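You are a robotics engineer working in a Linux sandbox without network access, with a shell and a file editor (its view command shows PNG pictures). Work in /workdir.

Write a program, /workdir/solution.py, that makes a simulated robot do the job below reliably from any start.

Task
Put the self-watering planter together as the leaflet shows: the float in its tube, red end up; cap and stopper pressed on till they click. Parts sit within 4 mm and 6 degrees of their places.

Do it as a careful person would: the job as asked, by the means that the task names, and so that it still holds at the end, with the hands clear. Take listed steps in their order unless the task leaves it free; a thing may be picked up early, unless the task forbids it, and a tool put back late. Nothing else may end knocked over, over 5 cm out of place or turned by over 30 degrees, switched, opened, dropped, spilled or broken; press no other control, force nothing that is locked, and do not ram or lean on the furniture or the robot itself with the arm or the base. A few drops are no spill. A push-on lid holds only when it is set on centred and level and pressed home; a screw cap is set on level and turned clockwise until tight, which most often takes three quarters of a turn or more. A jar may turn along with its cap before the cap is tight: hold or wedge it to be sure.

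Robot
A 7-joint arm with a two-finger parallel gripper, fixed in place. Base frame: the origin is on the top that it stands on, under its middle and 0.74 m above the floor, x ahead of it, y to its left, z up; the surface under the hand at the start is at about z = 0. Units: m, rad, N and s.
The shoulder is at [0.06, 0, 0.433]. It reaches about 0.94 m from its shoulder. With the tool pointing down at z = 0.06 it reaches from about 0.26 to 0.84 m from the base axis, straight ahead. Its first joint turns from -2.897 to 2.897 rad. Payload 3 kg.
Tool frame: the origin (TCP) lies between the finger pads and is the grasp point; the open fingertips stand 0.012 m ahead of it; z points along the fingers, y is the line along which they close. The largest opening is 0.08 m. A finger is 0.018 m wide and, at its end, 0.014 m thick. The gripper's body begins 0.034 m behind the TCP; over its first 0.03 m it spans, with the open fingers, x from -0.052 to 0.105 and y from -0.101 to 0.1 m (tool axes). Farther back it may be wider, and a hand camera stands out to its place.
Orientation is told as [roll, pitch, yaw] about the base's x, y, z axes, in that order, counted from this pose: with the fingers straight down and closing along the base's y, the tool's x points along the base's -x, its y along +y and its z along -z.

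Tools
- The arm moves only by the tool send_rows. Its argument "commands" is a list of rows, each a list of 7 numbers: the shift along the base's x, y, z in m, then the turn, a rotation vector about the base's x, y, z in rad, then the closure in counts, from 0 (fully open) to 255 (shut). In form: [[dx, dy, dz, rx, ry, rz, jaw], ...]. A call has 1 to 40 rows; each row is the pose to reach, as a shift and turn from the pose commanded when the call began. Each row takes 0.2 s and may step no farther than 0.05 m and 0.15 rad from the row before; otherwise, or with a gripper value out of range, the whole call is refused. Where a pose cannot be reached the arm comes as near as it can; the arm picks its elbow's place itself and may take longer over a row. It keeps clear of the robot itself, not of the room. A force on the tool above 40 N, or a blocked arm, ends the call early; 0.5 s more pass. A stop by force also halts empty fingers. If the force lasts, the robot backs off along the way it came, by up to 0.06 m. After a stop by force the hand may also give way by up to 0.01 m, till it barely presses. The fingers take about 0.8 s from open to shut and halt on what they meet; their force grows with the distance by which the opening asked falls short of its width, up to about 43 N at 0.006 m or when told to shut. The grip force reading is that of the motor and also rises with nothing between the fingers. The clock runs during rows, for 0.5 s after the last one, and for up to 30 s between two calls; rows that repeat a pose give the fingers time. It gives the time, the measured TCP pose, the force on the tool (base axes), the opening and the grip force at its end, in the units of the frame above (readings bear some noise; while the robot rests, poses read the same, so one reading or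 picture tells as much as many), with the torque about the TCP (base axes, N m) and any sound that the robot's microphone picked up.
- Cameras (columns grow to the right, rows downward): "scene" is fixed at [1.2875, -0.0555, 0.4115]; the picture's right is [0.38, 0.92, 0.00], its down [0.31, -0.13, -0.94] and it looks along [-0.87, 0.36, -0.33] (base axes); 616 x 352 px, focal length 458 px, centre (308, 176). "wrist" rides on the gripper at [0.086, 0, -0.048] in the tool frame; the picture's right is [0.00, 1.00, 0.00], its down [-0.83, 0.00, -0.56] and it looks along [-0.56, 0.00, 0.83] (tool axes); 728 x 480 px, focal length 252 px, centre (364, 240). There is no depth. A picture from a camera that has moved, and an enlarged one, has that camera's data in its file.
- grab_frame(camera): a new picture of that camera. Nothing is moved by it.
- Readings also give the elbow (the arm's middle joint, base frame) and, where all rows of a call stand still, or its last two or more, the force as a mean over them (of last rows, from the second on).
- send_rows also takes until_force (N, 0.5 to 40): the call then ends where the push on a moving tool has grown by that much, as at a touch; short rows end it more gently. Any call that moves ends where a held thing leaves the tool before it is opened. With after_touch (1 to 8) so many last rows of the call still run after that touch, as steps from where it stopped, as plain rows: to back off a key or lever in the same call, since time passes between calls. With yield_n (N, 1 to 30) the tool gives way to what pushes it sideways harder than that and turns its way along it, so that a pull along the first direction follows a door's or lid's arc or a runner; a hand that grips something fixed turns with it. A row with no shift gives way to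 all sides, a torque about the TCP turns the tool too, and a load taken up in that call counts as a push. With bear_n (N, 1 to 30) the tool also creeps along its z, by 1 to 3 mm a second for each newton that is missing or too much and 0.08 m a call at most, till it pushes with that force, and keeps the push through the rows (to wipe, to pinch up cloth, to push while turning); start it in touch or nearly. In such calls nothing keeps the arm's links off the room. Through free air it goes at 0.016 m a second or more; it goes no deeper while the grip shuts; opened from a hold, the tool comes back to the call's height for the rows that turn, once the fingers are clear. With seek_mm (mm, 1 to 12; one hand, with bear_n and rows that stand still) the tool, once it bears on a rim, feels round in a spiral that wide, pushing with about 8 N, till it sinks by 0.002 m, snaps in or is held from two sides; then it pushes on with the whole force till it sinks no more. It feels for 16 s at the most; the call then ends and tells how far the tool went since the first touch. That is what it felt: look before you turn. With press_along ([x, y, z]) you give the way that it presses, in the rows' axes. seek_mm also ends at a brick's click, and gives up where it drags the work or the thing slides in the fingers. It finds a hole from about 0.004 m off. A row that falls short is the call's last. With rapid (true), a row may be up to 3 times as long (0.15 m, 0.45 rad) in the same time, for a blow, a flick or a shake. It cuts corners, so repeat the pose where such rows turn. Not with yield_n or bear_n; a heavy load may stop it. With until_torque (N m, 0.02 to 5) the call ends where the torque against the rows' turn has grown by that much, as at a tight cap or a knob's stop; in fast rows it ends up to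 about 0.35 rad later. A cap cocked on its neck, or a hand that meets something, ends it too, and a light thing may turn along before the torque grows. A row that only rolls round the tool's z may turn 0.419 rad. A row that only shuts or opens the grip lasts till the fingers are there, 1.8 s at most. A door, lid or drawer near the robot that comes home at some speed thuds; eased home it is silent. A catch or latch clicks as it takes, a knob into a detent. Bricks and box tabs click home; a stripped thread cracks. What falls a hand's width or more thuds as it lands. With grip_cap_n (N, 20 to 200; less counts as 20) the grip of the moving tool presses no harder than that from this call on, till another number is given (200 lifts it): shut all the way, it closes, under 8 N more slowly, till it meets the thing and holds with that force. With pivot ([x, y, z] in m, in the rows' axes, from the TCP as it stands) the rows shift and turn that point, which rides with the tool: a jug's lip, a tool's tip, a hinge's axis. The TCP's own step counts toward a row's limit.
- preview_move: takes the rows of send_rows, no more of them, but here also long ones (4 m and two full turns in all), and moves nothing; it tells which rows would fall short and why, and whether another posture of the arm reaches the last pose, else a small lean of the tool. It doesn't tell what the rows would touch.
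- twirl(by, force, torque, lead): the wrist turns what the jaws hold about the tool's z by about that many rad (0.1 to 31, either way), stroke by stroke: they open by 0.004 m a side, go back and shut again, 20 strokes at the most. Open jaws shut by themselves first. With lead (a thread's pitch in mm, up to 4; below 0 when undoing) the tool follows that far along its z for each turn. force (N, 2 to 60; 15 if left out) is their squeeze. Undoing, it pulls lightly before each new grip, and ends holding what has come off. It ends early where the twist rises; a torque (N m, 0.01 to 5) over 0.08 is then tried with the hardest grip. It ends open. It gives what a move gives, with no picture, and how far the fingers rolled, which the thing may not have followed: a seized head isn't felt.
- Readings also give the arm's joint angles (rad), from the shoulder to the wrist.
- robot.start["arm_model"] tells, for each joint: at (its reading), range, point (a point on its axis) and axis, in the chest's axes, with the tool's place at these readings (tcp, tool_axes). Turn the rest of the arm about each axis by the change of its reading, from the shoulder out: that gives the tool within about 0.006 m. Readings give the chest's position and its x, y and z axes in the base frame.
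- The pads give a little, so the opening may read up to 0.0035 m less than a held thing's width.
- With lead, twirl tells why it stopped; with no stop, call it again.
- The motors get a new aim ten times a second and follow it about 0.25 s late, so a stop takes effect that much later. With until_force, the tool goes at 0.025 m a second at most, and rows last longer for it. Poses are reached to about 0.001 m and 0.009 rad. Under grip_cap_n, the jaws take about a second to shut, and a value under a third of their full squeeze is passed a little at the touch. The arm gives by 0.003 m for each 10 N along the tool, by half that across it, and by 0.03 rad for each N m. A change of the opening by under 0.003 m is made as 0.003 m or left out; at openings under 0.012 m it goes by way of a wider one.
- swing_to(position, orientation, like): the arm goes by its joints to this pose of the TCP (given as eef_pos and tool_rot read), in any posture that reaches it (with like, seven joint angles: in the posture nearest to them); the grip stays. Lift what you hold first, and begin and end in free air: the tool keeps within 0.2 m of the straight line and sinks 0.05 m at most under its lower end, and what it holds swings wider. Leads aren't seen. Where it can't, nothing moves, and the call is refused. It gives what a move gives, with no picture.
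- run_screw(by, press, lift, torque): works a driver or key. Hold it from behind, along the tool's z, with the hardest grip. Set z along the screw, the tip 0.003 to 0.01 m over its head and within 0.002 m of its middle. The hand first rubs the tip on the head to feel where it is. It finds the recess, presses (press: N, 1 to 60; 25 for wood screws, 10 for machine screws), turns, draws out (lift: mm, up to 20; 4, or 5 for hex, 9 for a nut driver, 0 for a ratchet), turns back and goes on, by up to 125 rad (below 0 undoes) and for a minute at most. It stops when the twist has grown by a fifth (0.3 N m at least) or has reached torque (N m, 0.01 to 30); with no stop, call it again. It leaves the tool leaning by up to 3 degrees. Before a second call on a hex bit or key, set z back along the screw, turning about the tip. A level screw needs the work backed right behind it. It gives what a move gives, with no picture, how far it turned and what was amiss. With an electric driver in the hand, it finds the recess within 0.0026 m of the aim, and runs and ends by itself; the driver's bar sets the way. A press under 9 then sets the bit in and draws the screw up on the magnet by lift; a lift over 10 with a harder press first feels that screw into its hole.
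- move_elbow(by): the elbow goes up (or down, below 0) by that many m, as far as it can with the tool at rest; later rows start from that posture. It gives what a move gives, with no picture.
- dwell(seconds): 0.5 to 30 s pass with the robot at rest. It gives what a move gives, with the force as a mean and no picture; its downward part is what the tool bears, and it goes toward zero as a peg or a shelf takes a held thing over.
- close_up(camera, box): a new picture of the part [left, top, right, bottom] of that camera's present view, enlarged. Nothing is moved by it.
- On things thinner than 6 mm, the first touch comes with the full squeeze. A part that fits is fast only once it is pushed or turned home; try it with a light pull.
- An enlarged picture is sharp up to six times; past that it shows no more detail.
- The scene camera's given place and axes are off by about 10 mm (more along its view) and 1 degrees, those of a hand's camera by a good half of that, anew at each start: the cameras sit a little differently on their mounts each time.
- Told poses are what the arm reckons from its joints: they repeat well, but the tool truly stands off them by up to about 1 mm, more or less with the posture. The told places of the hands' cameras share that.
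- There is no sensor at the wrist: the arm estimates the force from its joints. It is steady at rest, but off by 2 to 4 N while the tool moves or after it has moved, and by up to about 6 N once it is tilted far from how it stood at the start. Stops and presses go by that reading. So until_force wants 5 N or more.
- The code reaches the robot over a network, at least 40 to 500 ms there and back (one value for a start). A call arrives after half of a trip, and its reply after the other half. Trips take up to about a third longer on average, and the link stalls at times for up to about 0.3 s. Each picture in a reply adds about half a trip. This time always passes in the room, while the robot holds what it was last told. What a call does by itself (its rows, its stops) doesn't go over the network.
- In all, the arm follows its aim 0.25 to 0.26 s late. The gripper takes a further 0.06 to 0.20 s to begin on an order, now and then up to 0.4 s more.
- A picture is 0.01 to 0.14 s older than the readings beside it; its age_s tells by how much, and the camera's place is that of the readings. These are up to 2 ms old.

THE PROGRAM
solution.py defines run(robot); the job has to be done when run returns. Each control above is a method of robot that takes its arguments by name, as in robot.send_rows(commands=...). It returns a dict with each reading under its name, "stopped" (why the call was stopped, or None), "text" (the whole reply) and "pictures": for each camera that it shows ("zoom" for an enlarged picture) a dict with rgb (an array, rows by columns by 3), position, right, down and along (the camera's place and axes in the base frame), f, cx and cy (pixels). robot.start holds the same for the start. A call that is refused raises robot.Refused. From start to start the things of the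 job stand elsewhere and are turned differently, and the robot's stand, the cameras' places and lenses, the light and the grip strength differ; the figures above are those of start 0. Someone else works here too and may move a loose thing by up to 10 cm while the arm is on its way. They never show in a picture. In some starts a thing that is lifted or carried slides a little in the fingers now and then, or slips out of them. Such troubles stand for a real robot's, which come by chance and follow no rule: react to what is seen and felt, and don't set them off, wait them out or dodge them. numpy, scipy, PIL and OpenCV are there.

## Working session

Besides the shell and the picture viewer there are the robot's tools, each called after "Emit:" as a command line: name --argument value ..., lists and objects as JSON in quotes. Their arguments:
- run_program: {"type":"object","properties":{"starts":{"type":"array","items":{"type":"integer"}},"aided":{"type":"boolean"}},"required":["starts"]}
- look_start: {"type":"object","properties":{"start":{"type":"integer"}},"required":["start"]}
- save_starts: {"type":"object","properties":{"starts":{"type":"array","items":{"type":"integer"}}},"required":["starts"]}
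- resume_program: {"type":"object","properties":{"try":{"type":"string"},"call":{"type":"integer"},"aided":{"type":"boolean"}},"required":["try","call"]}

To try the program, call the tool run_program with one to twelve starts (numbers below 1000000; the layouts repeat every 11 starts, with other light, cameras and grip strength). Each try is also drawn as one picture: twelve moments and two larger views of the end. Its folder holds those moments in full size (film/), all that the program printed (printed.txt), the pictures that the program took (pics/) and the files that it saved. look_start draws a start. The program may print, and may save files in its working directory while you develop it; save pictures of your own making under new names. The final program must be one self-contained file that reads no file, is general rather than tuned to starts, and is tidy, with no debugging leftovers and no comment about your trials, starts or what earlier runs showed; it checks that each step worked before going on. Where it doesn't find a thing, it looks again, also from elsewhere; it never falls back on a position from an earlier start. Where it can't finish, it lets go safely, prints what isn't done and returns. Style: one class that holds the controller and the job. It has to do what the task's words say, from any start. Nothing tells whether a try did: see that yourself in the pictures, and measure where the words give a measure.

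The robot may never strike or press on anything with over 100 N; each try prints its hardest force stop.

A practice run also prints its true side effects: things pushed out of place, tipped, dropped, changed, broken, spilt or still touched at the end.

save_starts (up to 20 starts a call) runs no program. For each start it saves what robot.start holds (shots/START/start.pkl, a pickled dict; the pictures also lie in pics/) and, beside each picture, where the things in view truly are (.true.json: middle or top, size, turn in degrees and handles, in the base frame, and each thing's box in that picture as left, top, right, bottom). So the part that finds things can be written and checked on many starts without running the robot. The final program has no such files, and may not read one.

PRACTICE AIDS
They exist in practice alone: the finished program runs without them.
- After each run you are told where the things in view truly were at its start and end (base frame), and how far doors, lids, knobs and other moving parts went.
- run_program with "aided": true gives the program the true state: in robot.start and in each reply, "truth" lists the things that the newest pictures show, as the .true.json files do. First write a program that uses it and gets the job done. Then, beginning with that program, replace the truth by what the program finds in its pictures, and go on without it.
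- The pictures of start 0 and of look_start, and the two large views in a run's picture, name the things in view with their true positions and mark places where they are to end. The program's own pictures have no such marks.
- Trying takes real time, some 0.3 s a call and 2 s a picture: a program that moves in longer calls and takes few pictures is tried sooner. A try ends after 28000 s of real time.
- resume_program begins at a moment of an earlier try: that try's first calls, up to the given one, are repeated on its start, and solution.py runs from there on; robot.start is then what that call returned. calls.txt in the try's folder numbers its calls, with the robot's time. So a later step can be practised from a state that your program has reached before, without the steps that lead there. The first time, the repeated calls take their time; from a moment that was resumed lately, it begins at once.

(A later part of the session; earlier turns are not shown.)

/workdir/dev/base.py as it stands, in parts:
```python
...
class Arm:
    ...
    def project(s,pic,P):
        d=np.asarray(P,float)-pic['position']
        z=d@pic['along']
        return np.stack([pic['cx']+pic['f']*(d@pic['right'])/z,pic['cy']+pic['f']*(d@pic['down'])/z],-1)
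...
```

View /workdir/v/a.png

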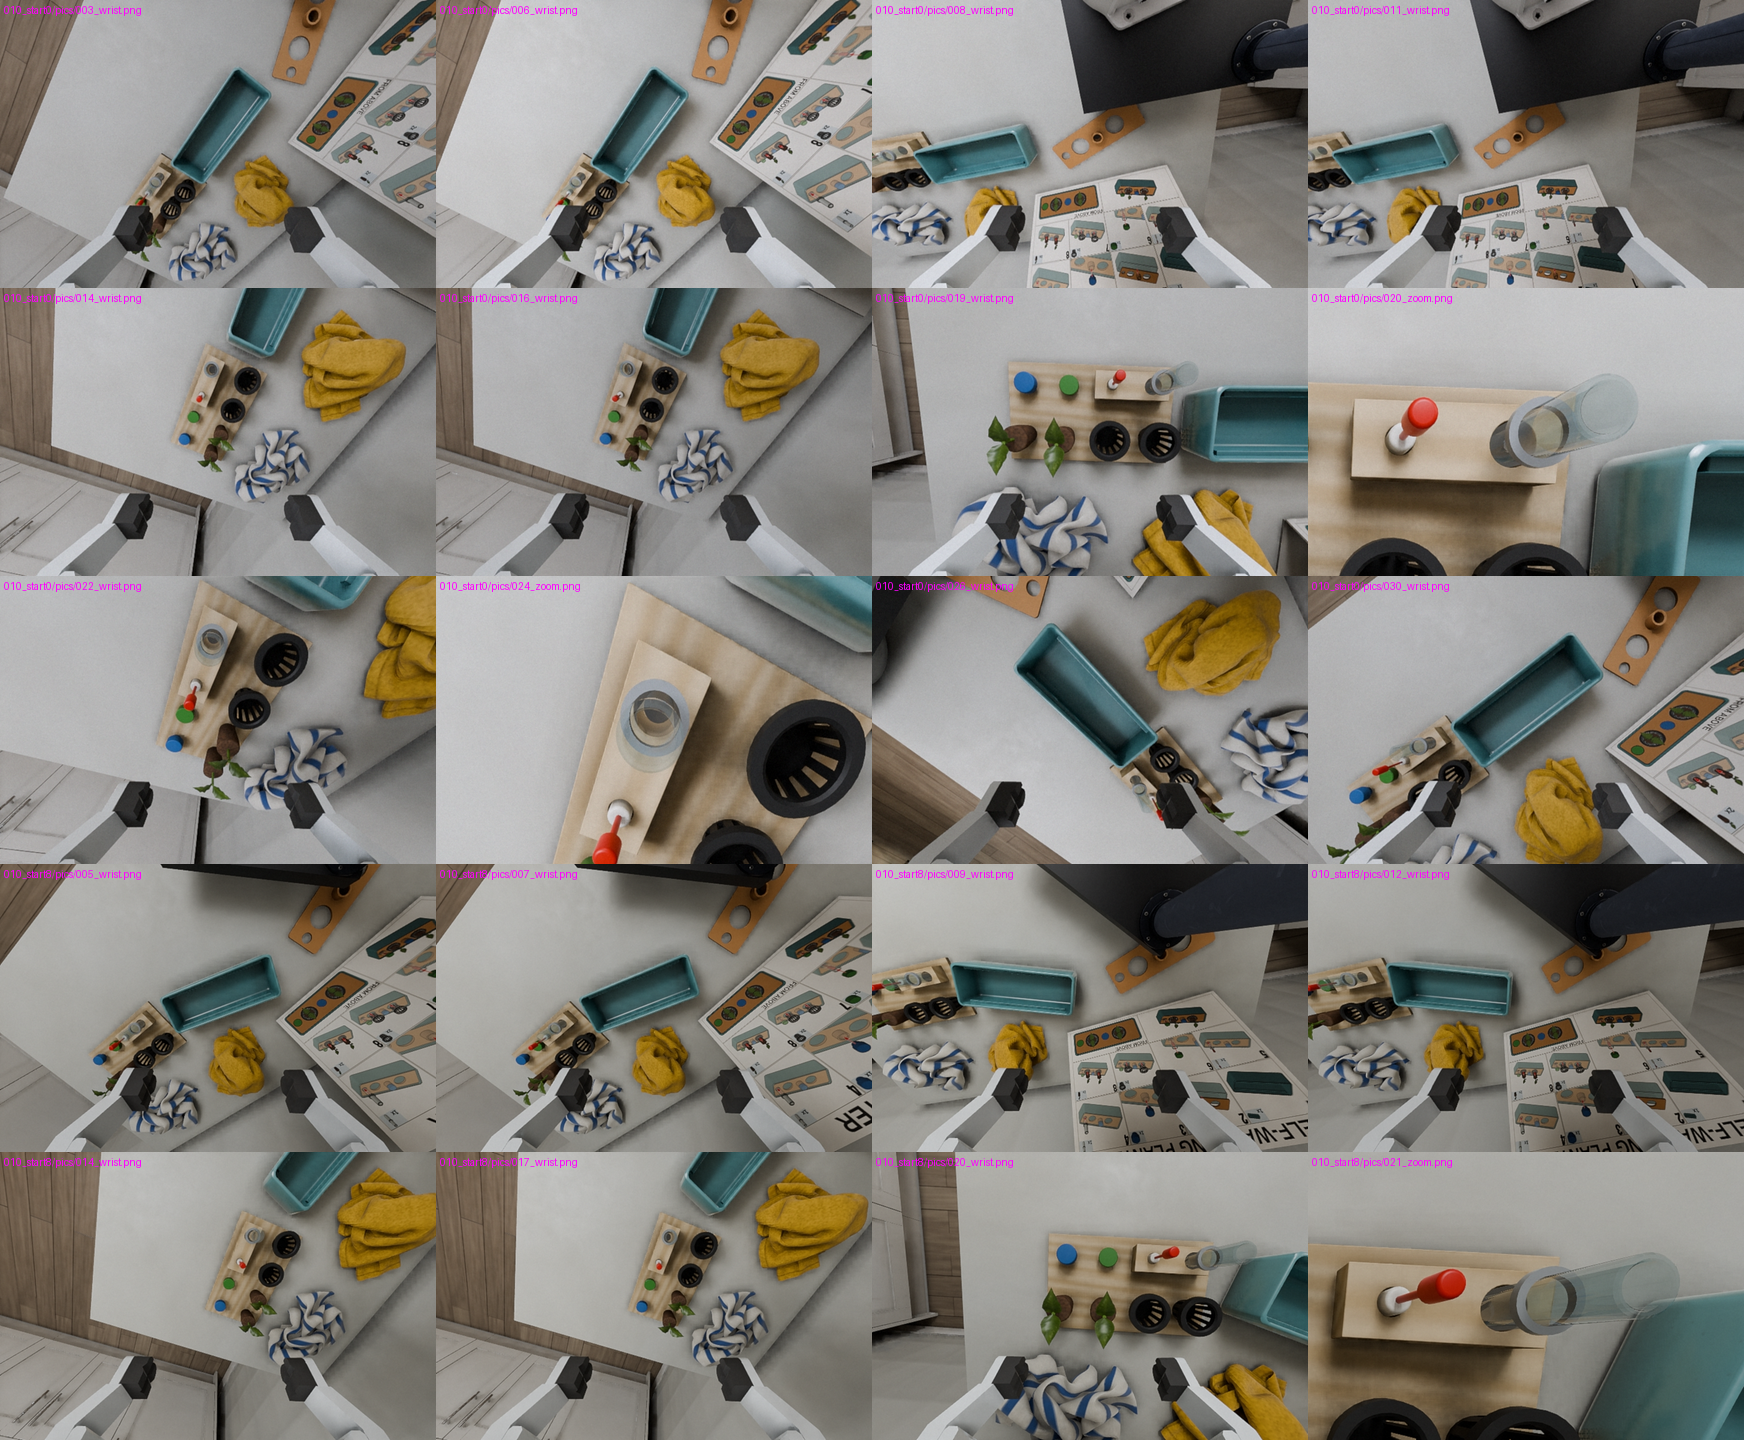

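Emit:
run_program --starts '[4,7,3]' --aided true

```text
start 4: the program ran to its end; ended at 42 s after 32 calls; force stops 0; side effects: none; picture: runs/011_start4/film.png
truly, at the start (base frame, m): planter trough middle [0.403, 0.262, 0.035], turned 11.0 degrees; planter deck middle [0.079, 0.27, 0.012], turned 14.0 degrees; gauge tube middle [0.645, 0.235, 0.061], turned 0.0 degrees; gauge float middle [0.705, 0.235, 0.053], turned 0.0 degrees; net basket middle [0.635, 0.315, 0.032], turned 0.0 degrees; seedling plug middle [0.775, 0.315, 0.056], turned 0.0 degrees; net basket middle [0.707, 0.315, 0.032], turned 0.0 degrees; seedling plug middle [0.838, 0.315, 0.056], turned 0.0 degrees; filler stopper middle [0.835, 0.235, 0.021], turned 0.0 degrees; gauge cap middle [0.77, 0.235, 0.016], turned 0.0 degrees; yellow t-shirt middle [0.526, 0.508, 0.032], its own corners (two of the hem, then the upper outer ends) [[0.531, 0.429, 0.001], [0.522, 0.501, 0.001], [0.624, 0.557, 0.001], [0.449, 0.453, 0.001]], the middle of its top edge [0.548, 0.592, 0.005], 20% lying open; seedling board middle [0.735, 0.28, 0.018], turned 0.0 degrees
truly, at the end (base frame, m): planter trough middle [0.403, 0.262, 0.035], turned 11.0 degrees; planter deck middle [0.079, 0.27, 0.012], turned 14.0 degrees; gauge tube middle [0.645, 0.235, 0.061], turned 0.0 degrees; gauge float middle [0.705, 0.235, 0.053], turned 0.0 degrees; net basket middle [0.635, 0.315, 0.032], turned 0.0 degrees; seedling plug middle [0.775, 0.315, 0.056], turned 0.0 degrees; net basket middle [0.707, 0.315, 0.032], turned 0.0 degrees; seedling plug middle [0.838, 0.315, 0.056], turned 0.0 degrees; filler stopper middle [0.835, 0.235, 0.021], turned 0.0 degrees; gauge cap middle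 [0.77, 0.235, 0.016], turned 0.0 degrees
would fall short: row 4, 5 (row 4: joint 2, 7 at its end (1 is at the shoulder); short by 0.001 m and 0.576 rad; another posture of the arm reaches the last pose)
would fall short: row 4, 5 (row 4: joint 2, 7 at its end (1 is at the shoulder); short by 0.001 m and 0.576 rad; another posture of the arm reaches the last pose) ['stopped', 'text', 'would fall short', 'truth', 'pictures']

start 7: the program ran to its end; ended at 39 s after 34 calls; force stops 0; side effects: none; picture: runs/011_start7/film.png
truly, at the start (base frame, m): planter trough middle [0.305, 0.265, 0.035], turned -13.0 degrees; planter deck middle [0.007, 0.274, 0.012], turned 7.0 degrees; gauge tube middle [0.545, 0.235, 0.061], turned 0.0 degrees; gauge float middle [0.605, 0.235, 0.053], turned 0.0 degrees; net basket middle [0.535, 0.315, 0.032], turned 0.0 degrees; seedling plug middle [0.675, 0.315, 0.056], turned 0.0 degrees; net basket middle [0.607, 0.315, 0.032], turned 0.0 degrees; seedling plug middle [0.738, 0.315, 0.056], turned 0.0 degrees; filler stopper middle [0.735, 0.235, 0.021], turned 0.0 degrees; gauge cap middle [0.67, 0.235, 0.016], turned 0.0 degrees; seedling board middle [0.635, 0.28, 0.018], turned 0.0 degrees
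truly, at the end (base frame, m): planter trough middle [0.305, 0.265, 0.035], turned -13.0 degrees; planter deck middle [0.007, 0.274, 0.012], turned 7.0 degrees; gauge tube middle [0.545, 0.235, 0.061], turned 0.0 degrees; gauge float middle [0.605, 0.235, 0.053], turned 0.0 degrees; net basket middle [0.535, 0.315, 0.032], turned 0.0 degrees; seedling plug middle [0.675, 0.315, 0.056], turned 0.0 degrees; net basket middle [0.607, 0.315, 0.032], turned 0.0 degrees; seedling plug middle [0.738, 0.315, 0.056], turned 0.0 degrees; filler stopper middle [0.735, 0.235, 0.021], turned 0.0 degrees; gauge cap middle [0.67, 0.235, 0.016], turned 0.0 degrees; yellow t-shirt middle [0.426, 0.508, 0.032], its own corners (two of the hem, then the upper outer ends) [[0.431, 0.429, 0.001], [0.422, 0.501, 0.001], [0.524, 0.557, 0.001], [0.349, 0.453, 0.001]], the middle of its top edge [0.448, 0.592, 0.005], 20% lying open; seedling board middle [0.635, 0.28, 0.018], turned 0.0 degrees; planter leaflet middle [-0.015, 0.529, 0.133], turned -7.0 degrees
would fall short: row 4, 5, 6 (row 4: the arm would meet the robot's body; short by 0.0 m and 3.072 rad; another posture of the arm reaches the last pose)
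would fall short: row 4, 5, 6, 7 (row 4: the arm would meet the robot's body; short by 0.0 m and 3.072 rad; another posture of the arm reaches the last pose) ['stopped', 'text', 'would fall short', 'truth', 'pictures']

start 3: the program ran to its end; ended at 37 s after 32 calls; force stops 0; side effects: none; picture: runs/011_start3/film.png
truly, at the start (base frame, m): planter trough middle [0.427, 0.294, 0.035], turned 4.0 degrees; planter deck middle [0.112, 0.265, 0.012], turned -18.0 degrees; gauge tube middle [0.645, 0.235, 0.061], turned 0.0 degrees; gauge float middle [0.705, 0.235, 0.053], turned 0.0 degrees; net basket middle [0.635, 0.315, 0.032], turned 0.0 degrees; seedling plug middle [0.775, 0.315, 0.056], turned 0.0 degrees; net basket middle [0.707, 0.315, 0.032], turned 0.0 degrees; seedling plug middle [0.838, 0.315, 0.056], turned 0.0 degrees; filler stopper middle [0.835, 0.235, 0.021], turned 0.0 degrees; gauge cap middle [0.77, 0.235, 0.016], turned 0.0 degrees
truly, at the end (base frame, m): planter trough middle [0.427, 0.294, 0.035], turned 4.0 degrees; planter deck middle [0.112, 0.265, 0.012], turned -18.0 degrees; gauge tube middle [0.645, 0.235, 0.061], turned 0.0 degrees; gauge float middle [0.705, 0.235, 0.053], turned 0.0 degrees; net basket middle [0.635, 0.315, 0.032], turned 0.0 degrees; seedling plug middle [0.775, 0.315, 0.056], turned 0.0 degrees; net basket middle [0.707, 0.315, 0.032], turned 0.0 degrees; seedling plug middle [0.838, 0.315, 0.056], turned 0.0 degrees; filler stopper middle [0.835, 0.235, 0.021], turned 0.0 degrees; gauge cap middle [0.77, 0.235, 0.016], turned 0.0 degrees; yellow t-shirt middle [0.526, 0.508, 0.032], its own corners (two of the hem, then the upper outer ends) [[0.531, 0.429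, 0.001], [0.522, 0.501, 0.001], [0.624, 0.557, 0.001], [0.449, 0.453, 0.001]], the middle of its top edge [0.548, 0.592, 0.005], 20% lying open; planter leaflet middle [0.195, 0.527, 0.133], turned -2.0 degrees; seedling board middle [0.735, 0.28, 0.018], turned 0.0 degrees
would fall short: row 4, 5, 6 (row 4: joint 2, 7 at its end (1 is at the shoulder); short by 0.002 m and 1.798 rad; another posture of the arm reaches the last pose)
would fall short: row 4, 5, 6, 7 (row 4: joint 2, 7 at its end (1 is at the shoulder); short by 0.002 m and 1.798 rad; another posture of the arm reaches the last pose) ['stopped', 'text', 'would fall short', 'truth', 'pictures']
```

```bash
cd /workdir && cat dev/m3.py | head -40; cat dev/m4.py | head -40
```

```text
import sys; sys.path.insert(0,'dev')
from mv import *
L=pickle.load(open('runs/005_start10/log.pkl','rb'))
D={e['tag']:V(list(e['pics'].values())[0]) for e in L}
par=pickle.load(open('v/par.pkl','rb'))
m=np.array([par[k] for k in('mx','my','mz','rx','ry','rz')])
def ray(v,u):
    o,A=v.cam(m); d=A@np.r_[(np.array(u)-v.c)/v.f,1]; return o,d/np.linalg.norm(d)
def tri(L):
    A=0;b=0
    for t,u in L:
        o,d=ray(D[t],u); M=np.eye(3)-np.outer(d,d); A=A+M;b=b+M@o
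    return np.linalg.solve(A,b)
k=2184/2044
c=lambda x,y,col,row:(x*k-728*col,y*k-480*row)
print('plate top corner',tri([('dz0',c(1315,583,1,1)),('dz2',c(51,1032,0,2)),('dz3',c(701,1277,1,2)),('d3',c(203,611,0,1))]))
print('plate low corner',tri([('dz0',c(1256,553,1,1)),('dz3',c(756,1238,1,2)),('d3',c(228,594,0,1))]))
# side-on rectified views of round parts: plane through the axis facing the camera
def side(v,c,w,z0,z1,s=6000):
    o,A=v.cam(m); d=np.array(c[:2])-o[:2]; d/=np.linalg.norm(d); e=np.array([d[1],-d[0],0])
    xs=(np.arange(int(w*s))+.5)/s-w/2; zs=z1-(np.arange(int((z1-z0)*s))+.5)/s
    X,Z=np.meshgrid(xs,zs); P=np.array([c[0],c[1],0])+X[...,None]*e+Z[...,None]*[0,0,1]
    uv=v.proj(P.reshape(-1,3),m).reshape(*X.shape,2).astype('f4')
    im=cv2.remap(v.rgb.astype('u1'),uv,None,cv2.INTER_CUBIC)
    for k in range(-20,40):
        x=int((k*0.005+w/2)*s); cv2.line(im,(x,0),(x,8 if k%2 else 18),(255,0,255),1)
        y=int((z1-k*0.005)*s); cv2.line(im,(0,y),(8 if k%2 else 18,y),(255,0,255),1)
        if k%2==0: cv2.putText(im,str(k*5),(20,y+4),0,.4,(255,0,255))
    return im
ims=[side(D[t],c,w,-.01,.13) for t,c,w in [('w_tube',(.645,.234),.05),('w_float',(.705,.234),.04),('w_plug',(.838,.314),.06),('w_stop',(.835,.234),.05),('w_cap',(.77,.234),.05),('w_float',(.707,.314),.07)]]
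cv2.imwrite('v/a.png',np.hstack(ims)[:,:,::-1])
def lathe(pr,x,y,z): return np.vstack([ring(r,h+z,(x,y)) for r,h in pr])
par.update(sx=.835,sy=.235,sr=.0155,sh=.024,sb=.010,sp=.0105,sc=.001,cx=.77,cy=.235,cr=.015,ch=.014,cc=.001,z0=.009,
  fx=.705,fy=.235,fr=.006,fh=.088,fb=.070,fs=.002,fc=.002,px=.838,py=.315,p2x=.775,p2y=.315,pr0=.014,pr1=.0185,ph=.055,pc=.002,pm=.04,prm=.0175,
  bx=.635,by=.315,b2x=.707,b2y=.315,br=.029,bh=.046,bb=.038,br0=.018,br1=.024)
def stop(p): return build([lathe([(p['sr']-p['sc'],p['sb']),(p['sr'],p['sb']+p['sc']),(p['sr'],p['sh']-p['sc']),(p['sr']-p['sc'],p['sh'])],p['sx'],p['sy'],p['z0']),lathe([(p['sp']-.001,0),(p['sp'],.001),(p['sp'],p['sb'])],p['sx'],p['sy'],p['z0'])])
def cap(p): return build([lathe([(p['cr'],0),(p['cr'],p['ch']-p['cc']),(p['cr']-p['cc'],p['ch'])],p['cx'],p['cy'],p['z0'])])
def flo(p): return build([lathe([(p['fr']-.001,p['fb']),(p['fr'],p['fb']+.001),(p['fr'],p['fh']-p['fc']),(p['fr']-p['fc'],p['fh'])],p['fx'],p['fy'],p['z0']),lathe([(p['fs'],.04),(p['fs'],p['fb'])],p['fx'],p['fy'],p['z0'])])
def plug(p,k=''): return build([lathe([(p['pr0']-.001,0),(p['pr0'],.001),(p['prm'],p['pm']),(p['pr1'],p['ph']-p['pc']),(p['pr1']-p['pc'],p['ph'])],p['p'+k+'x'],p['p'+k+'y'],p['z0'])])
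def plug2(p): return plug(p,'2')
import sys; sys.path.insert(0,'dev')
from mv import *
from base import R0
L=pickle.load(open('runs/006_start10/log.pkl','rb'))
E={e['tag']:e for e in L}
def plane(t,ax,w,z0,z1,s,off=(0,0)):
    e=E[t]; v=V(list(e['pics'].values())[0]); R=Rot.from_euler('xyz',e['rot']).as_matrix()@R0
    xs=(np.arange(int(w*s))+.5)/s-w/2; zs=z0+(np.arange(int((z1-z0)*s))+.5)/s
    X,Z=np.meshgrid(xs,zs); P=np.array(e['pos'])+X[...,None]*R[:,ax]+Z[...,None]*R[:,2]
    uv=v.proj(P.reshape(-1,3),np.zeros(6)).reshape(*X.shape,2).astype('f4')+np.array(off,'f4')*v.f/483.6
    im=cv2.remap(v.rgb.astype('u1'),uv.astype('f4'),None,cv2.INTER_CUBIC)
    for k in range(-30,30):
        x=int((k*0.01+w/2)*s); cv2.line(im,(x,0),(x,8 if k%5 else 2000),(255,0,255),1)
        y=int((k*0.01-z0)*s); cv2.line(im,(0,y),(8 if k%5 else 2000,y),(255,0,255),1)
    return im
off=(-5.5,-13)
top=np.hstack([plane(t,ax,.26,-.2,.04,2400,off) for t,ax in [('hand0',0),('hand1',1),('hand3',1)]])
bot=np.hstack([plane(t,ax,.13,-.05,.03,4800,off) for t,ax in [('fing0',0),('fing1',1),('fing2',1)]])
cv2.imwrite('v/a.png',np.vstack([top,bot])[:,:,::-1])
par=pickle.load(open('v/par.pkl','rb'));m=np.array([par[k] for k in('mx','my','mz','rx','ry','rz')])
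ims=[]
for t in['p0','p1','p2']:
    v=V(E[t]['pics']['wrist']); s=900
    X,Y=np.meshgrid(np.arange(630)/s-.4,.35-np.arange(630)/s); P=np.stack([X,Y,X*0+.0996],-1)
    im=cv2.remap(v.rgb.astype('u1'),v.proj(P.reshape(-1,3),m).reshape(630,630,2).astype('f4'),None,cv2.INTER_LINEAR)
    for k in range(-4,4):
        cv2.line(im,(int((k*.1+.4)*s),0),(int((k*.1+.4)*s),700),(255,0,255) if k else (0,255,0));cv2.line(im,(0,int((.35-k*.1)*s)),(700,int((.35-k*.1)*s)),(255,0,255) if k else (0,255,0))
    ims.append(im)
cv2.imwrite('v/b.png',np.hstack(ims)[:,:,::-1])
```

```bash
cd /workdir && cat > src/a_geometry.py <<'EOF'
"""Assembles the self-watering planter in the order of its leaflet.

The wrist camera finds every part by fitting its outline; grasps and paths are
chosen against a model of the hand and of what stands around. Every step is
checked, and repeated from a new look where it did not work.
"""
import itertools
from types import SimpleNamespace

import cv2
import numpy as np
from scipy.spatial import cKDTree
from scipy.spatial.transform import Rotation

UP = np.array([0.0, 0.0, 1.0])


# ---------------------------------------------------------------- geometry

def turn(rotvec):
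    return Rotation.from_rotvec(rotvec).as_matrix()


def frame(position=(0, 0, 0), axes=None):
    out = np.eye(4)
    out[:3, 3] = position
    if axes is not None:
        out[:3, :3] = axes
    return out


def upright(x, y, z, yaw=0.0):
    return frame((x, y, z), turn(yaw * UP))


def apply(place, points):
    return np.asarray(points) @ place[:3, :3].T + place[:3, 3]


def local(place, points):
    return (np.asarray(points) - place[:3, 3]) @ place[:3, :3]


def heading(place):
    return np.arctan2(place[1, 0], place[0, 0])


def tilt(place):
    return np.arccos(np.clip(place[2, 2], -1, 1))


def wrap(angle, period=2 * np.pi):
    return (angle + period / 2) % period - period / 2


def norm(vectors):
    return np.linalg.norm(vectors, axis=-1)


def ramp(value, start, end):
    return np.clip((value - start) / (end - start), 0, 1)


def ring(radius, z, x=0.0, count=36):
    angle = np.arange(count) * 2 * np.pi / count
    return np.stack([x + radius * np.cos(angle), radius * np.sin(angle), np.full(count, z)], 1)


def lathe(*profile):
    return np.vstack([ring(radius, z) for radius, z in profile])


def rounded_rectangle(length, width, radius, z):
    points = ring(radius, z, count=24) @ turn(UP * np.pi / 24).T
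    points[:, :2] += np.sign(points[:, :2]) * [length / 2 - radius, width / 2 - radius]
    return points


def box(x, y, z):
    """A box from its three ranges, as [middle, half size]."""
    ranges = np.array([x, y, z], float)
    return np.stack([ranges.mean(1), np.ptp(ranges, axis=1) / 2])


def corners(boxes):
    signs = np.array(list(itertools.product((-1, 1), repeat=3)))
    return (boxes[:, None, 0] + signs * boxes[:, None, 1]).reshape(-1, 3)


def box_skin(block, step=0.005):
    """Points on the faces of a box."""
    lines = [np.linspace(-half, half, int(2 * half / step) + 2) for half in block[1]]
    points = np.stack(np.meshgrid(*lines), -1).reshape(-1, 3)
    return block[0] + points[(abs(points) > block[1] - 1e-9).any(1)]


def round_skin(*profile, step=0.005):
    """Points on the surface that a profile of (radius, z) sweeps."""
    rings = []
    for a, b in itertools.pairwise(np.array(profile, float)):
        for radius, z in np.linspace(a, b, int(norm(b - a) / step) + 2):
            rings.append(ring(radius, z, count=int(2 * np.pi * radius / step) + 1))
    return np.vstack(rings)


# ---------------------------------------------------------------- the robot

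SHOULDER = np.array([0.06, 0.0, 0.433])
FINGERS_DOWN = np.diag([-1.0, 1.0, -1.0])
CAMERA = frame((0.086, 0, -0.048), Rotation.from_matrix(
    np.array([[0, 1, 0], [-0.83, 0, -0.56], [-0.56, 0, 0.83]]).T).as_matrix())
MOUNTING_PLATE = box((-0.2, 0.148), (-0.135, 0.2145), (0.066, 0.1))
POLE = box((-0.19, -0.14), (0.147, 0.197), (0.1, 1.0))
POLE_FLANGE = box((-0.21, -0.12), (0.127, 0.217), (0.1, 0.112))
FOOT = box((-0.13, 0.13), (-0.13, 0.13), (0.0, 0.066))


def tool_frame(pose):
    """A pose is (x, y, z, yaw, lean); a lean above 0 raises the camera's side of the hand."""
    return frame(pose[:3], turn(pose[3] * UP) @ turn([0, pose[4], 0]) @ FINGERS_DOWN)


def finger_boxes(gap):
    half = gap / 2
    sections = [(0.009, 0.0, 0.015, -0.0095, 0.012), (0.0105, 0.002, 0.020, -0.021, -0.0095),
                (0.0105, 0.005, 0.026, -0.034, -0.021)]
    return np.array([box((-x, x), (side * (half + inner), side * (half + outer)), (back, front))
                     for x, inner, outer, back, front in sections for side in (-1, 1)])
EOF
cat > src/b_parts.py <<'EOF'


# ---------------------------------------------------------------- the parts
# A part's own frame has its origin under the middle of its foot. Its solids are convex, each with a colour.

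BASKET_HOLES = (0.056, -0.056)
GAUGE_HOLE = 0.108


def shape(name, solids, holes=(), symmetry=0.0, **more):
    """symmetry: the turn about its z after which the part looks the same; 0 for a round one."""
    points = np.vstack([solid for solid, _ in solids])
    return SimpleNamespace(name=name, solids=solids, holes=holes, symmetry=symmetry,
                           size=np.ptp(points, axis=0), middle=points[:, 2].max() / 2 * UP, **more)


TROUGH = shape(
    'trough', [(np.vstack([rounded_rectangle(0.264, 0.096, 0.011, 0.0),
                           rounded_rectangle(0.264, 0.096, 0.011, 0.07)]), 'teal')], symmetry=np.pi)
DECK = shape(
    'deck', [(np.vstack([rounded_rectangle(0.2553, 0.0853, 0.007, z) for z in (0, 0.005)]), 'clay'),
             (lathe((0.0152, 0.005), (0.0152, 0.024)), 'clay')],
    holes=[(ring(radius, 0, x), ring(radius, 0.005, x))
           for x, radius in zip((*BASKET_HOLES, GAUGE_HOLE), (0.025, 0.025, 0.0123))], symmetry=2 * np.pi)
STOPPER = shape(
    'stopper', [(lathe((0.0143, 0.009), (0.0153, 0.010), (0.0153, 0.0228), (0.0141, 0.024)), 'blue'),
                (lathe((0.0096, 0), (0.0096, 0.009)), 'blue')])
TUBE = shape(
    'tube', [(lathe((0.0155, 0.053), (0.0155, 0.057)), 'smoke'), (lathe((0.01125, 0), (0.01125, 0.104)), 'clear')])
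FLOAT = shape(
    'float', [(lathe((0.005, 0.0685), (0.006, 0.0695), (0.006, 0.086), (0.0045, 0.088)), 'red'),
              (lathe((0.002, 0.036), (0.002, 0.0685)), 'red'), (lathe((0.007, 0), (0.007, 0.035)), 'clear')])
CAP = shape('cap', [(lathe((0.015, 0), (0.015, 0.013), (0.014, 0.014)), 'green')])
BASKET = shape(
    'basket', [(lathe((0.029, 0.035), (0.029, 0.046)), 'black'), (lathe((0.0188, 0), (0.0223, 0.035)), 'black')])
SEEDLING = shape(
    'seedling', [(lathe((0.0134, 0), (0.0144, 0.001), (0.0186, 0.04), (0.0182, 0.051), (0.0165, 0.053)), 'soil')])
EOF
cat > src/c_vision.py <<'EOF'


# ---------------------------------------------------------------- vision

# How much a pixel looks like a colour, from its log(red/green), log(blue/green) and brightness.
COLOURS = {
    'teal': lambda r, b, v: ramp(r, -0.05, -0.2) * ramp(b, 0.33, 0.22) * ramp(b, -0.3, -0.18),
    'clay': lambda r, b, v: ramp(r, 0.15, 0.26) * ramp(r, 0.85, 0.7) * ramp(b, -0.1, -0.22) * ramp(b, -1.05, -0.85),
    'blue': lambda r, b, v: ramp(r, -0.2, -0.45) * ramp(b, 0.15, 0.3),
    'green': lambda r, b, v: ramp(r, -0.05, -0.3) * ramp(b, -0.2, -0.4),
    'red': lambda r, b, v: ramp(r, 0.45, 0.8),
    'black': lambda r, b, v: ramp(v, 75, 50) * ramp(r - b, 0.4, 0.22) * ramp(abs(r), 0.3, 0.18),
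    'soil': lambda r, b, v: ramp(v, 100, 75) * ramp(r, 0.1, 0.22) * ramp(b, -0.8, -0.6),
    'smoke': lambda r, b, v: ramp(b - r, -0.2, -0.02) * ramp(b - r, 0.35, 0.22) * ramp(v, 45, 70),
}


def colour_cast(rgb):
    """The gains that make the nearly grey pixels of a picture grey."""
    pixels = rgb[::4, ::4].reshape(-1, 3) + 1.0
    grey = pixels[(np.ptp(pixels, axis=1) < 0.22 * pixels.max(1)) & (pixels.min(1) > 70)]
    return 1 / np.median(grey / grey.mean(1, keepdims=True), axis=0)


def make_view(picture, gains, mount, blockers=()):
    """blockers: (frame, boxes) of the things that may hide the scene from the camera."""
    axes = Rotation.from_matrix(np.stack([picture['right'], picture['down'], picture['along']], 1)).as_matrix()
    told = frame(picture['position'], axes)
    view = SimpleNamespace(rgb=(picture['rgb'] * gains).astype(np.float32), told=told, eye=told @ mount,
                           f=picture['f'], centre=np.array([picture['cx'], picture['cy']]) - 0.5, maps={})
    view.grain = np.sqrt(max(1.0, view.f / 252))
    height, width = view.rgb.shape[:2]
    pixels = np.stack(np.meshgrid(np.arange(1.5, width, 4), np.arange(1.5, height, 4)), -1)
    view.depth = np.full(pixels.shape[:2], np.inf)
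    for place, boxes in blockers:
        start, along = local(place, view.eye[:3, 3]), rays(view, pixels) @ place[:3, :3] + 1e-9
        for middle, half in boxes:
            a, b = (middle - half - start) / along, (middle + half - start) / along
            enter, leave = np.minimum(a, b).max(-1), np.maximum(a, b).min(-1)
            view.depth = np.minimum(view.depth, np.where((enter < leave) & (enter > 0), enter, np.inf))
    view.depth = cv2.erode(np.minimum(view.depth, 99), np.ones((3, 3)))
    return view


def rays(view, pixels):
    slope = (pixels - view.centre) / view.f
    return np.concatenate([slope, np.ones_like(slope[..., :1])], -1) @ view.eye[:3, :3].T


def project(view, points):
    seen = local(view.eye, points)
    return view.centre + view.f * seen[..., :2] / np.maximum(seen[..., 2:], 0.005)


def in_sight(view, points):
    pixels, depth = project(view, points), local(view.eye, points)[..., 2]
    limit = np.array(view.rgb.shape[1::-1])
    cell = (np.clip(pixels, 0, limit - 1) // 4).astype(int)
    inside = ((pixels > 5) & (pixels < limit - 6)).all(-1)
    return inside & (depth > 0.02) & (depth < view.depth[cell[..., 1], cell[..., 0]])


def sample(image, pixels):
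    flat = pixels.reshape(-1, 2).astype(np.float32)
    padded = np.resize(flat, (len(flat) // 1024 + 1, 1024, 2))
    values = cv2.remap(image, padded, None, cv2.INTER_LINEAR, borderMode=cv2.BORDER_REPLICATE)
    return values.reshape(-1, *image.shape[2:])[:len(flat)].reshape(*pixels.shape[:-1], *image.shape[2:])


def likeness(view, colour):
    if not view.maps:
        smooth = cv2.GaussianBlur(view.rgb, (0, 0), 0.6 * view.grain)
        log = np.log(smooth + 6)
        view.maps['tones'] = log[..., 0] - log[..., 1], log[..., 2] - log[..., 1], smooth.mean(-1)
    if colour not in view.maps:
        view.maps[colour] = COLOURS[colour](*view.maps['tones']).astype(np.float32)
    return view.maps[colour]


def polygon_sides(polygon):
    """Length and outward normal of each side."""
    sides = np.roll(polygon, -1, 0) - polygon
    lengths = norm(sides) + 1e-9
    normals = sides[:, ::-1] * [1, -1] / lengths[:, None]
    return lengths, normals * np.sign(((polygon - polygon.mean(0)) * normals).sum())


def within(polygon, pixels):
    return ((pixels[:, None] - polygon) * polygon_sides(polygon)[1]).sum(-1).max(1) < 0.5


def outline(view, part, place, count=140):
    """The part's visible silhouette: its points, their outward normals in the picture, and their colours."""
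    loops = []
    for solid, colour in part.solids:
        points = apply(place, solid)
        hull = cv2.convexHull(project(view, points).astype(np.float32), returnPoints=False)[:, 0]
        loops.append((points[hull], colour, None))
    covers = [project(view, loop[0]) for loop in loops]
    for rims in part.holes:
        for rim, other in (rims, rims[::-1]):
            loops.append((apply(place, rim), loops[0][1], project(view, apply(place, other))))
    spacing = sum(polygon_sides(cover)[0].sum() for cover in covers) / count
    out = []
    for index, (loop, colour, opening) in enumerate(loops):
        lengths, normals = polygon_sides(project(view, loop))
        ends = np.cumsum(lengths)
        along = np.arange(spacing / 2, ends[-1], spacing)
        side = np.searchsorted(ends, along)
        share = ((ends[side] - along) / lengths[side])[:, None]
        points = loop[side] * share + np.roll(loop, -1, 0)[side] * (1 - share)
        pixels, keep = project(view, points), in_sight(view, points)
        for other, cover in enumerate(covers):
            if other != (index if opening is None else 0) and loops[other][1] != 'clear':
                keep &= ~within(cover, pixels)
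        if opening is not None:
            keep &= within(opening, pixels)
        out.append((points[keep], normals[side][keep] * (1 if opening is None else -1), np.full(keep.sum(), colour)))
    return [np.concatenate(column) for column in zip(*out)]


def find_edges(view, points, normals, colours, reach):
    """How far (pixels) the picture's edge lies from each outline point, up to reach (m); nan where none shows."""
    unit = view.grain / 2
    depth = np.median(local(view.eye, points)[:, 2])
    steps = int(max(reach * view.f / depth / unit, 3)) + 6
    offsets = np.arange(-steps, steps + 1) * unit
    pixels = project(view, points)[:, None] + offsets[:, None] * normals[:, None]
    sideways = 3 * unit * normals[:, None, ::-1] * [1, -1]
    profile = sum(sample(view.rgb, pixels + k * sideways) for k in (-1, 0, 1)) / 3
    slope = norm(profile[:, 8:-4] - profile[:, 4:-8])
    change = np.ones_like(slope)
    for colour in set(colours) - {'clear'}:
        like = sample(likeness(view, colour), pixels[colours == colour])
        change[colours == colour] = (like[:, :-12] + like[:, 2:-10] - like[:, 12:] - like[:, 10:-2]) / 2
    offsets = offsets[6:-6]
    peak = np.zeros(slope.shape, bool)
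    peak[:, 1:-1] = (slope[:, 1:-1] >= slope[:, :-2]) & (slope[:, 1:-1] > slope[:, 2:])
    merit = (peak & (change > 0.3) & (slope > 7)) * change * np.sqrt(slope) * (1 - 0.5 * abs(offsets) / offsets[-1])
    rows, best = np.arange(len(points)), np.clip(merit.argmax(1), 1, len(offsets) - 2)
    before, at, after = (slope[rows, best + k] for k in (-1, 0, 1))
    fine = 0.5 * (before - after) / np.minimum(before - 2 * at + after, -1e-6)
    return np.where(merit.max(1) > 0, offsets[best] + unit * fine, np.nan)


def support(view, part, place):
    """The share of the part's visible outline that the picture bears out."""
    points, normals, colours = outline(view, part, place)
    solid = colours != 'clear'
    if solid.sum() < 20:
        return 0.0
    slack = max(view.grain, 0.0008 * view.f / local(view.eye, place[:3, 3])[2])
    return np.mean(abs(find_edges(view, points[solid], normals[solid], colours[solid], 0.001)) < slack)


def edge_terms(view, part, place, reach):
    """Misfits of an outline (pixels), the points they belong to, and how a shift of each point changes its misfit."""
    points, normals, colours = outline(view, part, place)
    if len(points) < 10:
        return np.zeros(0), np.zeros((0, 3)), np.zeros((0, 3))
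    misfit = find_edges(view, points, normals, colours, reach)
    found = np.isfinite(misfit)
    seen, normals = local(view.eye, points[found]), normals[found]
    gradient = np.c_[normals, -(normals * seen[:, :2]).sum(1) / seen[:, 2]] * view.f / seen[:, 2:]
    return misfit[found] / view.grain, points[found], gradient @ view.eye[:3, :3].T / view.grain


def motion_terms(points, gradient, pivot):
    gradient = gradient @ pivot[:3, :3]
    return np.c_[gradient, np.cross(local(pivot, points), gradient)]


def nudged(place, pivot, step):
    return pivot @ frame(step[:3], turn(step[3:])) @ np.linalg.inv(pivot) @ place


def robust_step(terms, misfit, give, moved, scale):
    """One reweighted least-squares step; give is how far each unknown is expected to stray from where it began."""
    terms, step = terms * give, np.zeros(len(give))
    for _ in range(5):
        weighted = terms.T / (1 + ((misfit - terms @ step) / scale) ** 2)
        step = np.linalg.solve(weighted @ terms + np.eye(len(give)), weighted @ misfit - moved / (give + 1e-12))
    return step * give


def align(views, part, place, give, reach=0.004, pivot=None):
    """Moves a part onto the edges in the views, by shifts and turns in the pivot's frame."""
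    pivot = upright(*apply(place, part.middle)) if pivot is None else pivot
    give, moved = np.array(give, float), np.zeros(6)
    for share in (1, 0.6, 0.3, 0.15, 0.1):
        misfit, points, gradient = map(np.concatenate,
                                       zip(*[edge_terms(view, part, place, reach * share) for view in views]))
        if len(misfit) > 10:
            step = robust_step(motion_terms(points, gradient, pivot), misfit, give, moved,
                               max(0.4, np.median(abs(misfit))))
            place, moved = nudged(place, pivot, step), moved + step
    return place


def matches(view, part, rests, near, radius):
    """Places where the part's silhouette suits the picture's colours, the best first.

    rests are the ways in which the part may lie at x = y = 0.
    """
    like = likeness(view, part.solids[0][1])
    step = np.clip(part.size[:2].min() / 10, 0.002, 0.007)
    line = np.arange(-radius, radius + step, step)
    grid = np.stack(np.meshgrid(near[0] + line, near[1] + line, [0.0]), -1).reshape(-1, 3)
    core = part.solids[0][0]
    core = (0.8 * core + 0.2 * core.mean(0))[::len(core) // 12 + 1]
    middle = apply(rests[0], core.mean(0))
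    grid = grid[in_sight(view, grid + middle * UP) | (part.size[0] > 0.1)]
    found = []
    for rest in rests:
        cells = grid[sample(cv2.dilate(like, np.ones((3, 3))), project(view, grid + apply(rest, core[0]))) + sample(like, project(view, grid + apply(rest, core[len(core) // 2]))) > 0.4]
        probes = cells[:, None] + apply(rest, core)
        filled = (sample(like, project(view, probes)) * in_sight(view, probes)).mean(1)
        cells = cells[np.argsort(-filled)[:min((filled > 0.4).sum(), 2000)]]
        tiles = np.unique(cells // 0.08, axis=0, return_inverse=True)[1].ravel()
        for tile in np.unique(tiles):
            group = cells[tiles == tile]
            points, normals, colours = outline(view, part, frame(group.mean(0)) @ rest, 50)
            keep = colours == part.solids[0][1]
            if keep.sum() < 12:
                continue
            points = group[:, None] + points[keep] - group.mean(0)
            margin = 0.8 * step * normals[keep] @ view.eye[:3, :2].T
            contrast = sample(like, project(view, points - margin)) - sample(like, project(view, points + margin))
            seen = in_sight(view, points)
            scores = (contrast * seen).sum(1) / np.maximum(seen.sum(1), 30)
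            found += [(scores[k], frame(group[k]) @ rest) for k in np.argsort(-scores)[:40] if scores[k] > 0.25]
    best = []
    for score, place in sorted(found, key=lambda entry: -entry[0]):
        if all(norm(apply(place, part.middle) - apply(other, part.middle)) > 0.6 * part.size[:2].min()
               for _, other in best):
            best.append((score, place))
    return best[:5]
EOF
cat > dev/lib.py <<'EOF'
import pickle,glob,sys,time,os
src=''.join(open(f).read() for f in sorted(glob.glob('/workdir/src/*.py')))
exec(compile(src,'/workdir/v/all.py','exec'),globals()); open('/workdir/v/all.py','w').write(src)
np.set_printoptions(precision=3,suppress=True,linewidth=170)
NAMES={'planter trough':TROUGH,'planter deck':DECK,'filler stopper':STOPPER,'gauge tube':TUBE,'gauge float':FLOAT,'gauge cap':CAP,'net basket':BASKET,'seedling plug':SEEDLING}
def load(run,mount=np.eye(4)):
    L=pickle.load(open(f'/workdir/runs/{run}/log.pkl','rb')); out={}; gains=None
    for e in L:
        p=e['pics'].get('zoom') or e['pics'].get('wrist')
        if p is None or p['rgb'].shape[1]!=728: continue
        if gains is None: gains=colour_cast(p['rgb'])
        T=frame(e['pos'],Rotation.from_euler('xyz',e['rot']).as_matrix()@FINGERS_DOWN)
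        fb=finger_boxes(e['gap']); fb[:,1]+=.001
        v=make_view(p,gains,mount,[(T,fb),(np.eye(4),[MOUNTING_PLATE,POLE,POLE_FLANGE])]); v.truth=e['truth']; v.tool=T; v.gap=e['gap']
        tag=e['tag']
        while tag in out: tag+="'"
        out[tag]=v
    return out
def true_places(v,part):
    return [upright(t['centre'][0],t['centre'][1],t['foot_top_z'][0],np.radians(t['yaw'])) for t in v.truth if NAMES.get(t['name']) is part]
def draw(v,items,im=None):
    im=np.ascontiguousarray(np.clip(v.rgb,0,255).astype('u1')) if im is None else im
    for part,place in items:
        for u in project(v,outline(v,part,place)[0]): cv2.circle(im,tuple(np.round(u*16).astype(int).tolist()),10,(255,0,255),-1,cv2.LINE_AA,4)
    return im
def sheet(ims,cols,scale=1,out='/workdir/v/a.png'):
    ims=[cv2.resize(i,None,fx=scale,fy=scale,interpolation=cv2.INTER_AREA) for i in ims]
    while len(ims)%cols: ims.append(ims[0]*0)
    cv2.imwrite(out,np.vstack([np.hstack(ims[i:i+cols]) for i in range(0,len(ims),cols)])[:,:,::-1])
RUNS=['010_start0','010_start8','011_start4','011_start7','011_start3']
EOF
cat > dev/t1.py <<'EOF'
from lib import *
ims=[]
pal=dict(teal=(0,200,200),clay=(255,140,0),blue=(0,0,255),green=(0,255,0),red=(255,0,0),black=(255,0,255),soil=(255,255,0),smoke=(90,90,90))
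for run in RUNS:
    V=load(run)
    for tag in ('ov1a','board0','board1'):
        v=V[tag]; im=np.zeros(v.rgb.shape)
        for c,col in pal.items(): im+=likeness(v,c)[...,None]*col
        im[cv2.resize(v.depth,(728,480),interpolation=0)<.15]*=.5
        ims.append(np.clip(im,0,255).astype('u1'))
sheet(ims,3,.7)
EOF
python3 dev/t1.py
```

```text
(no output)
```

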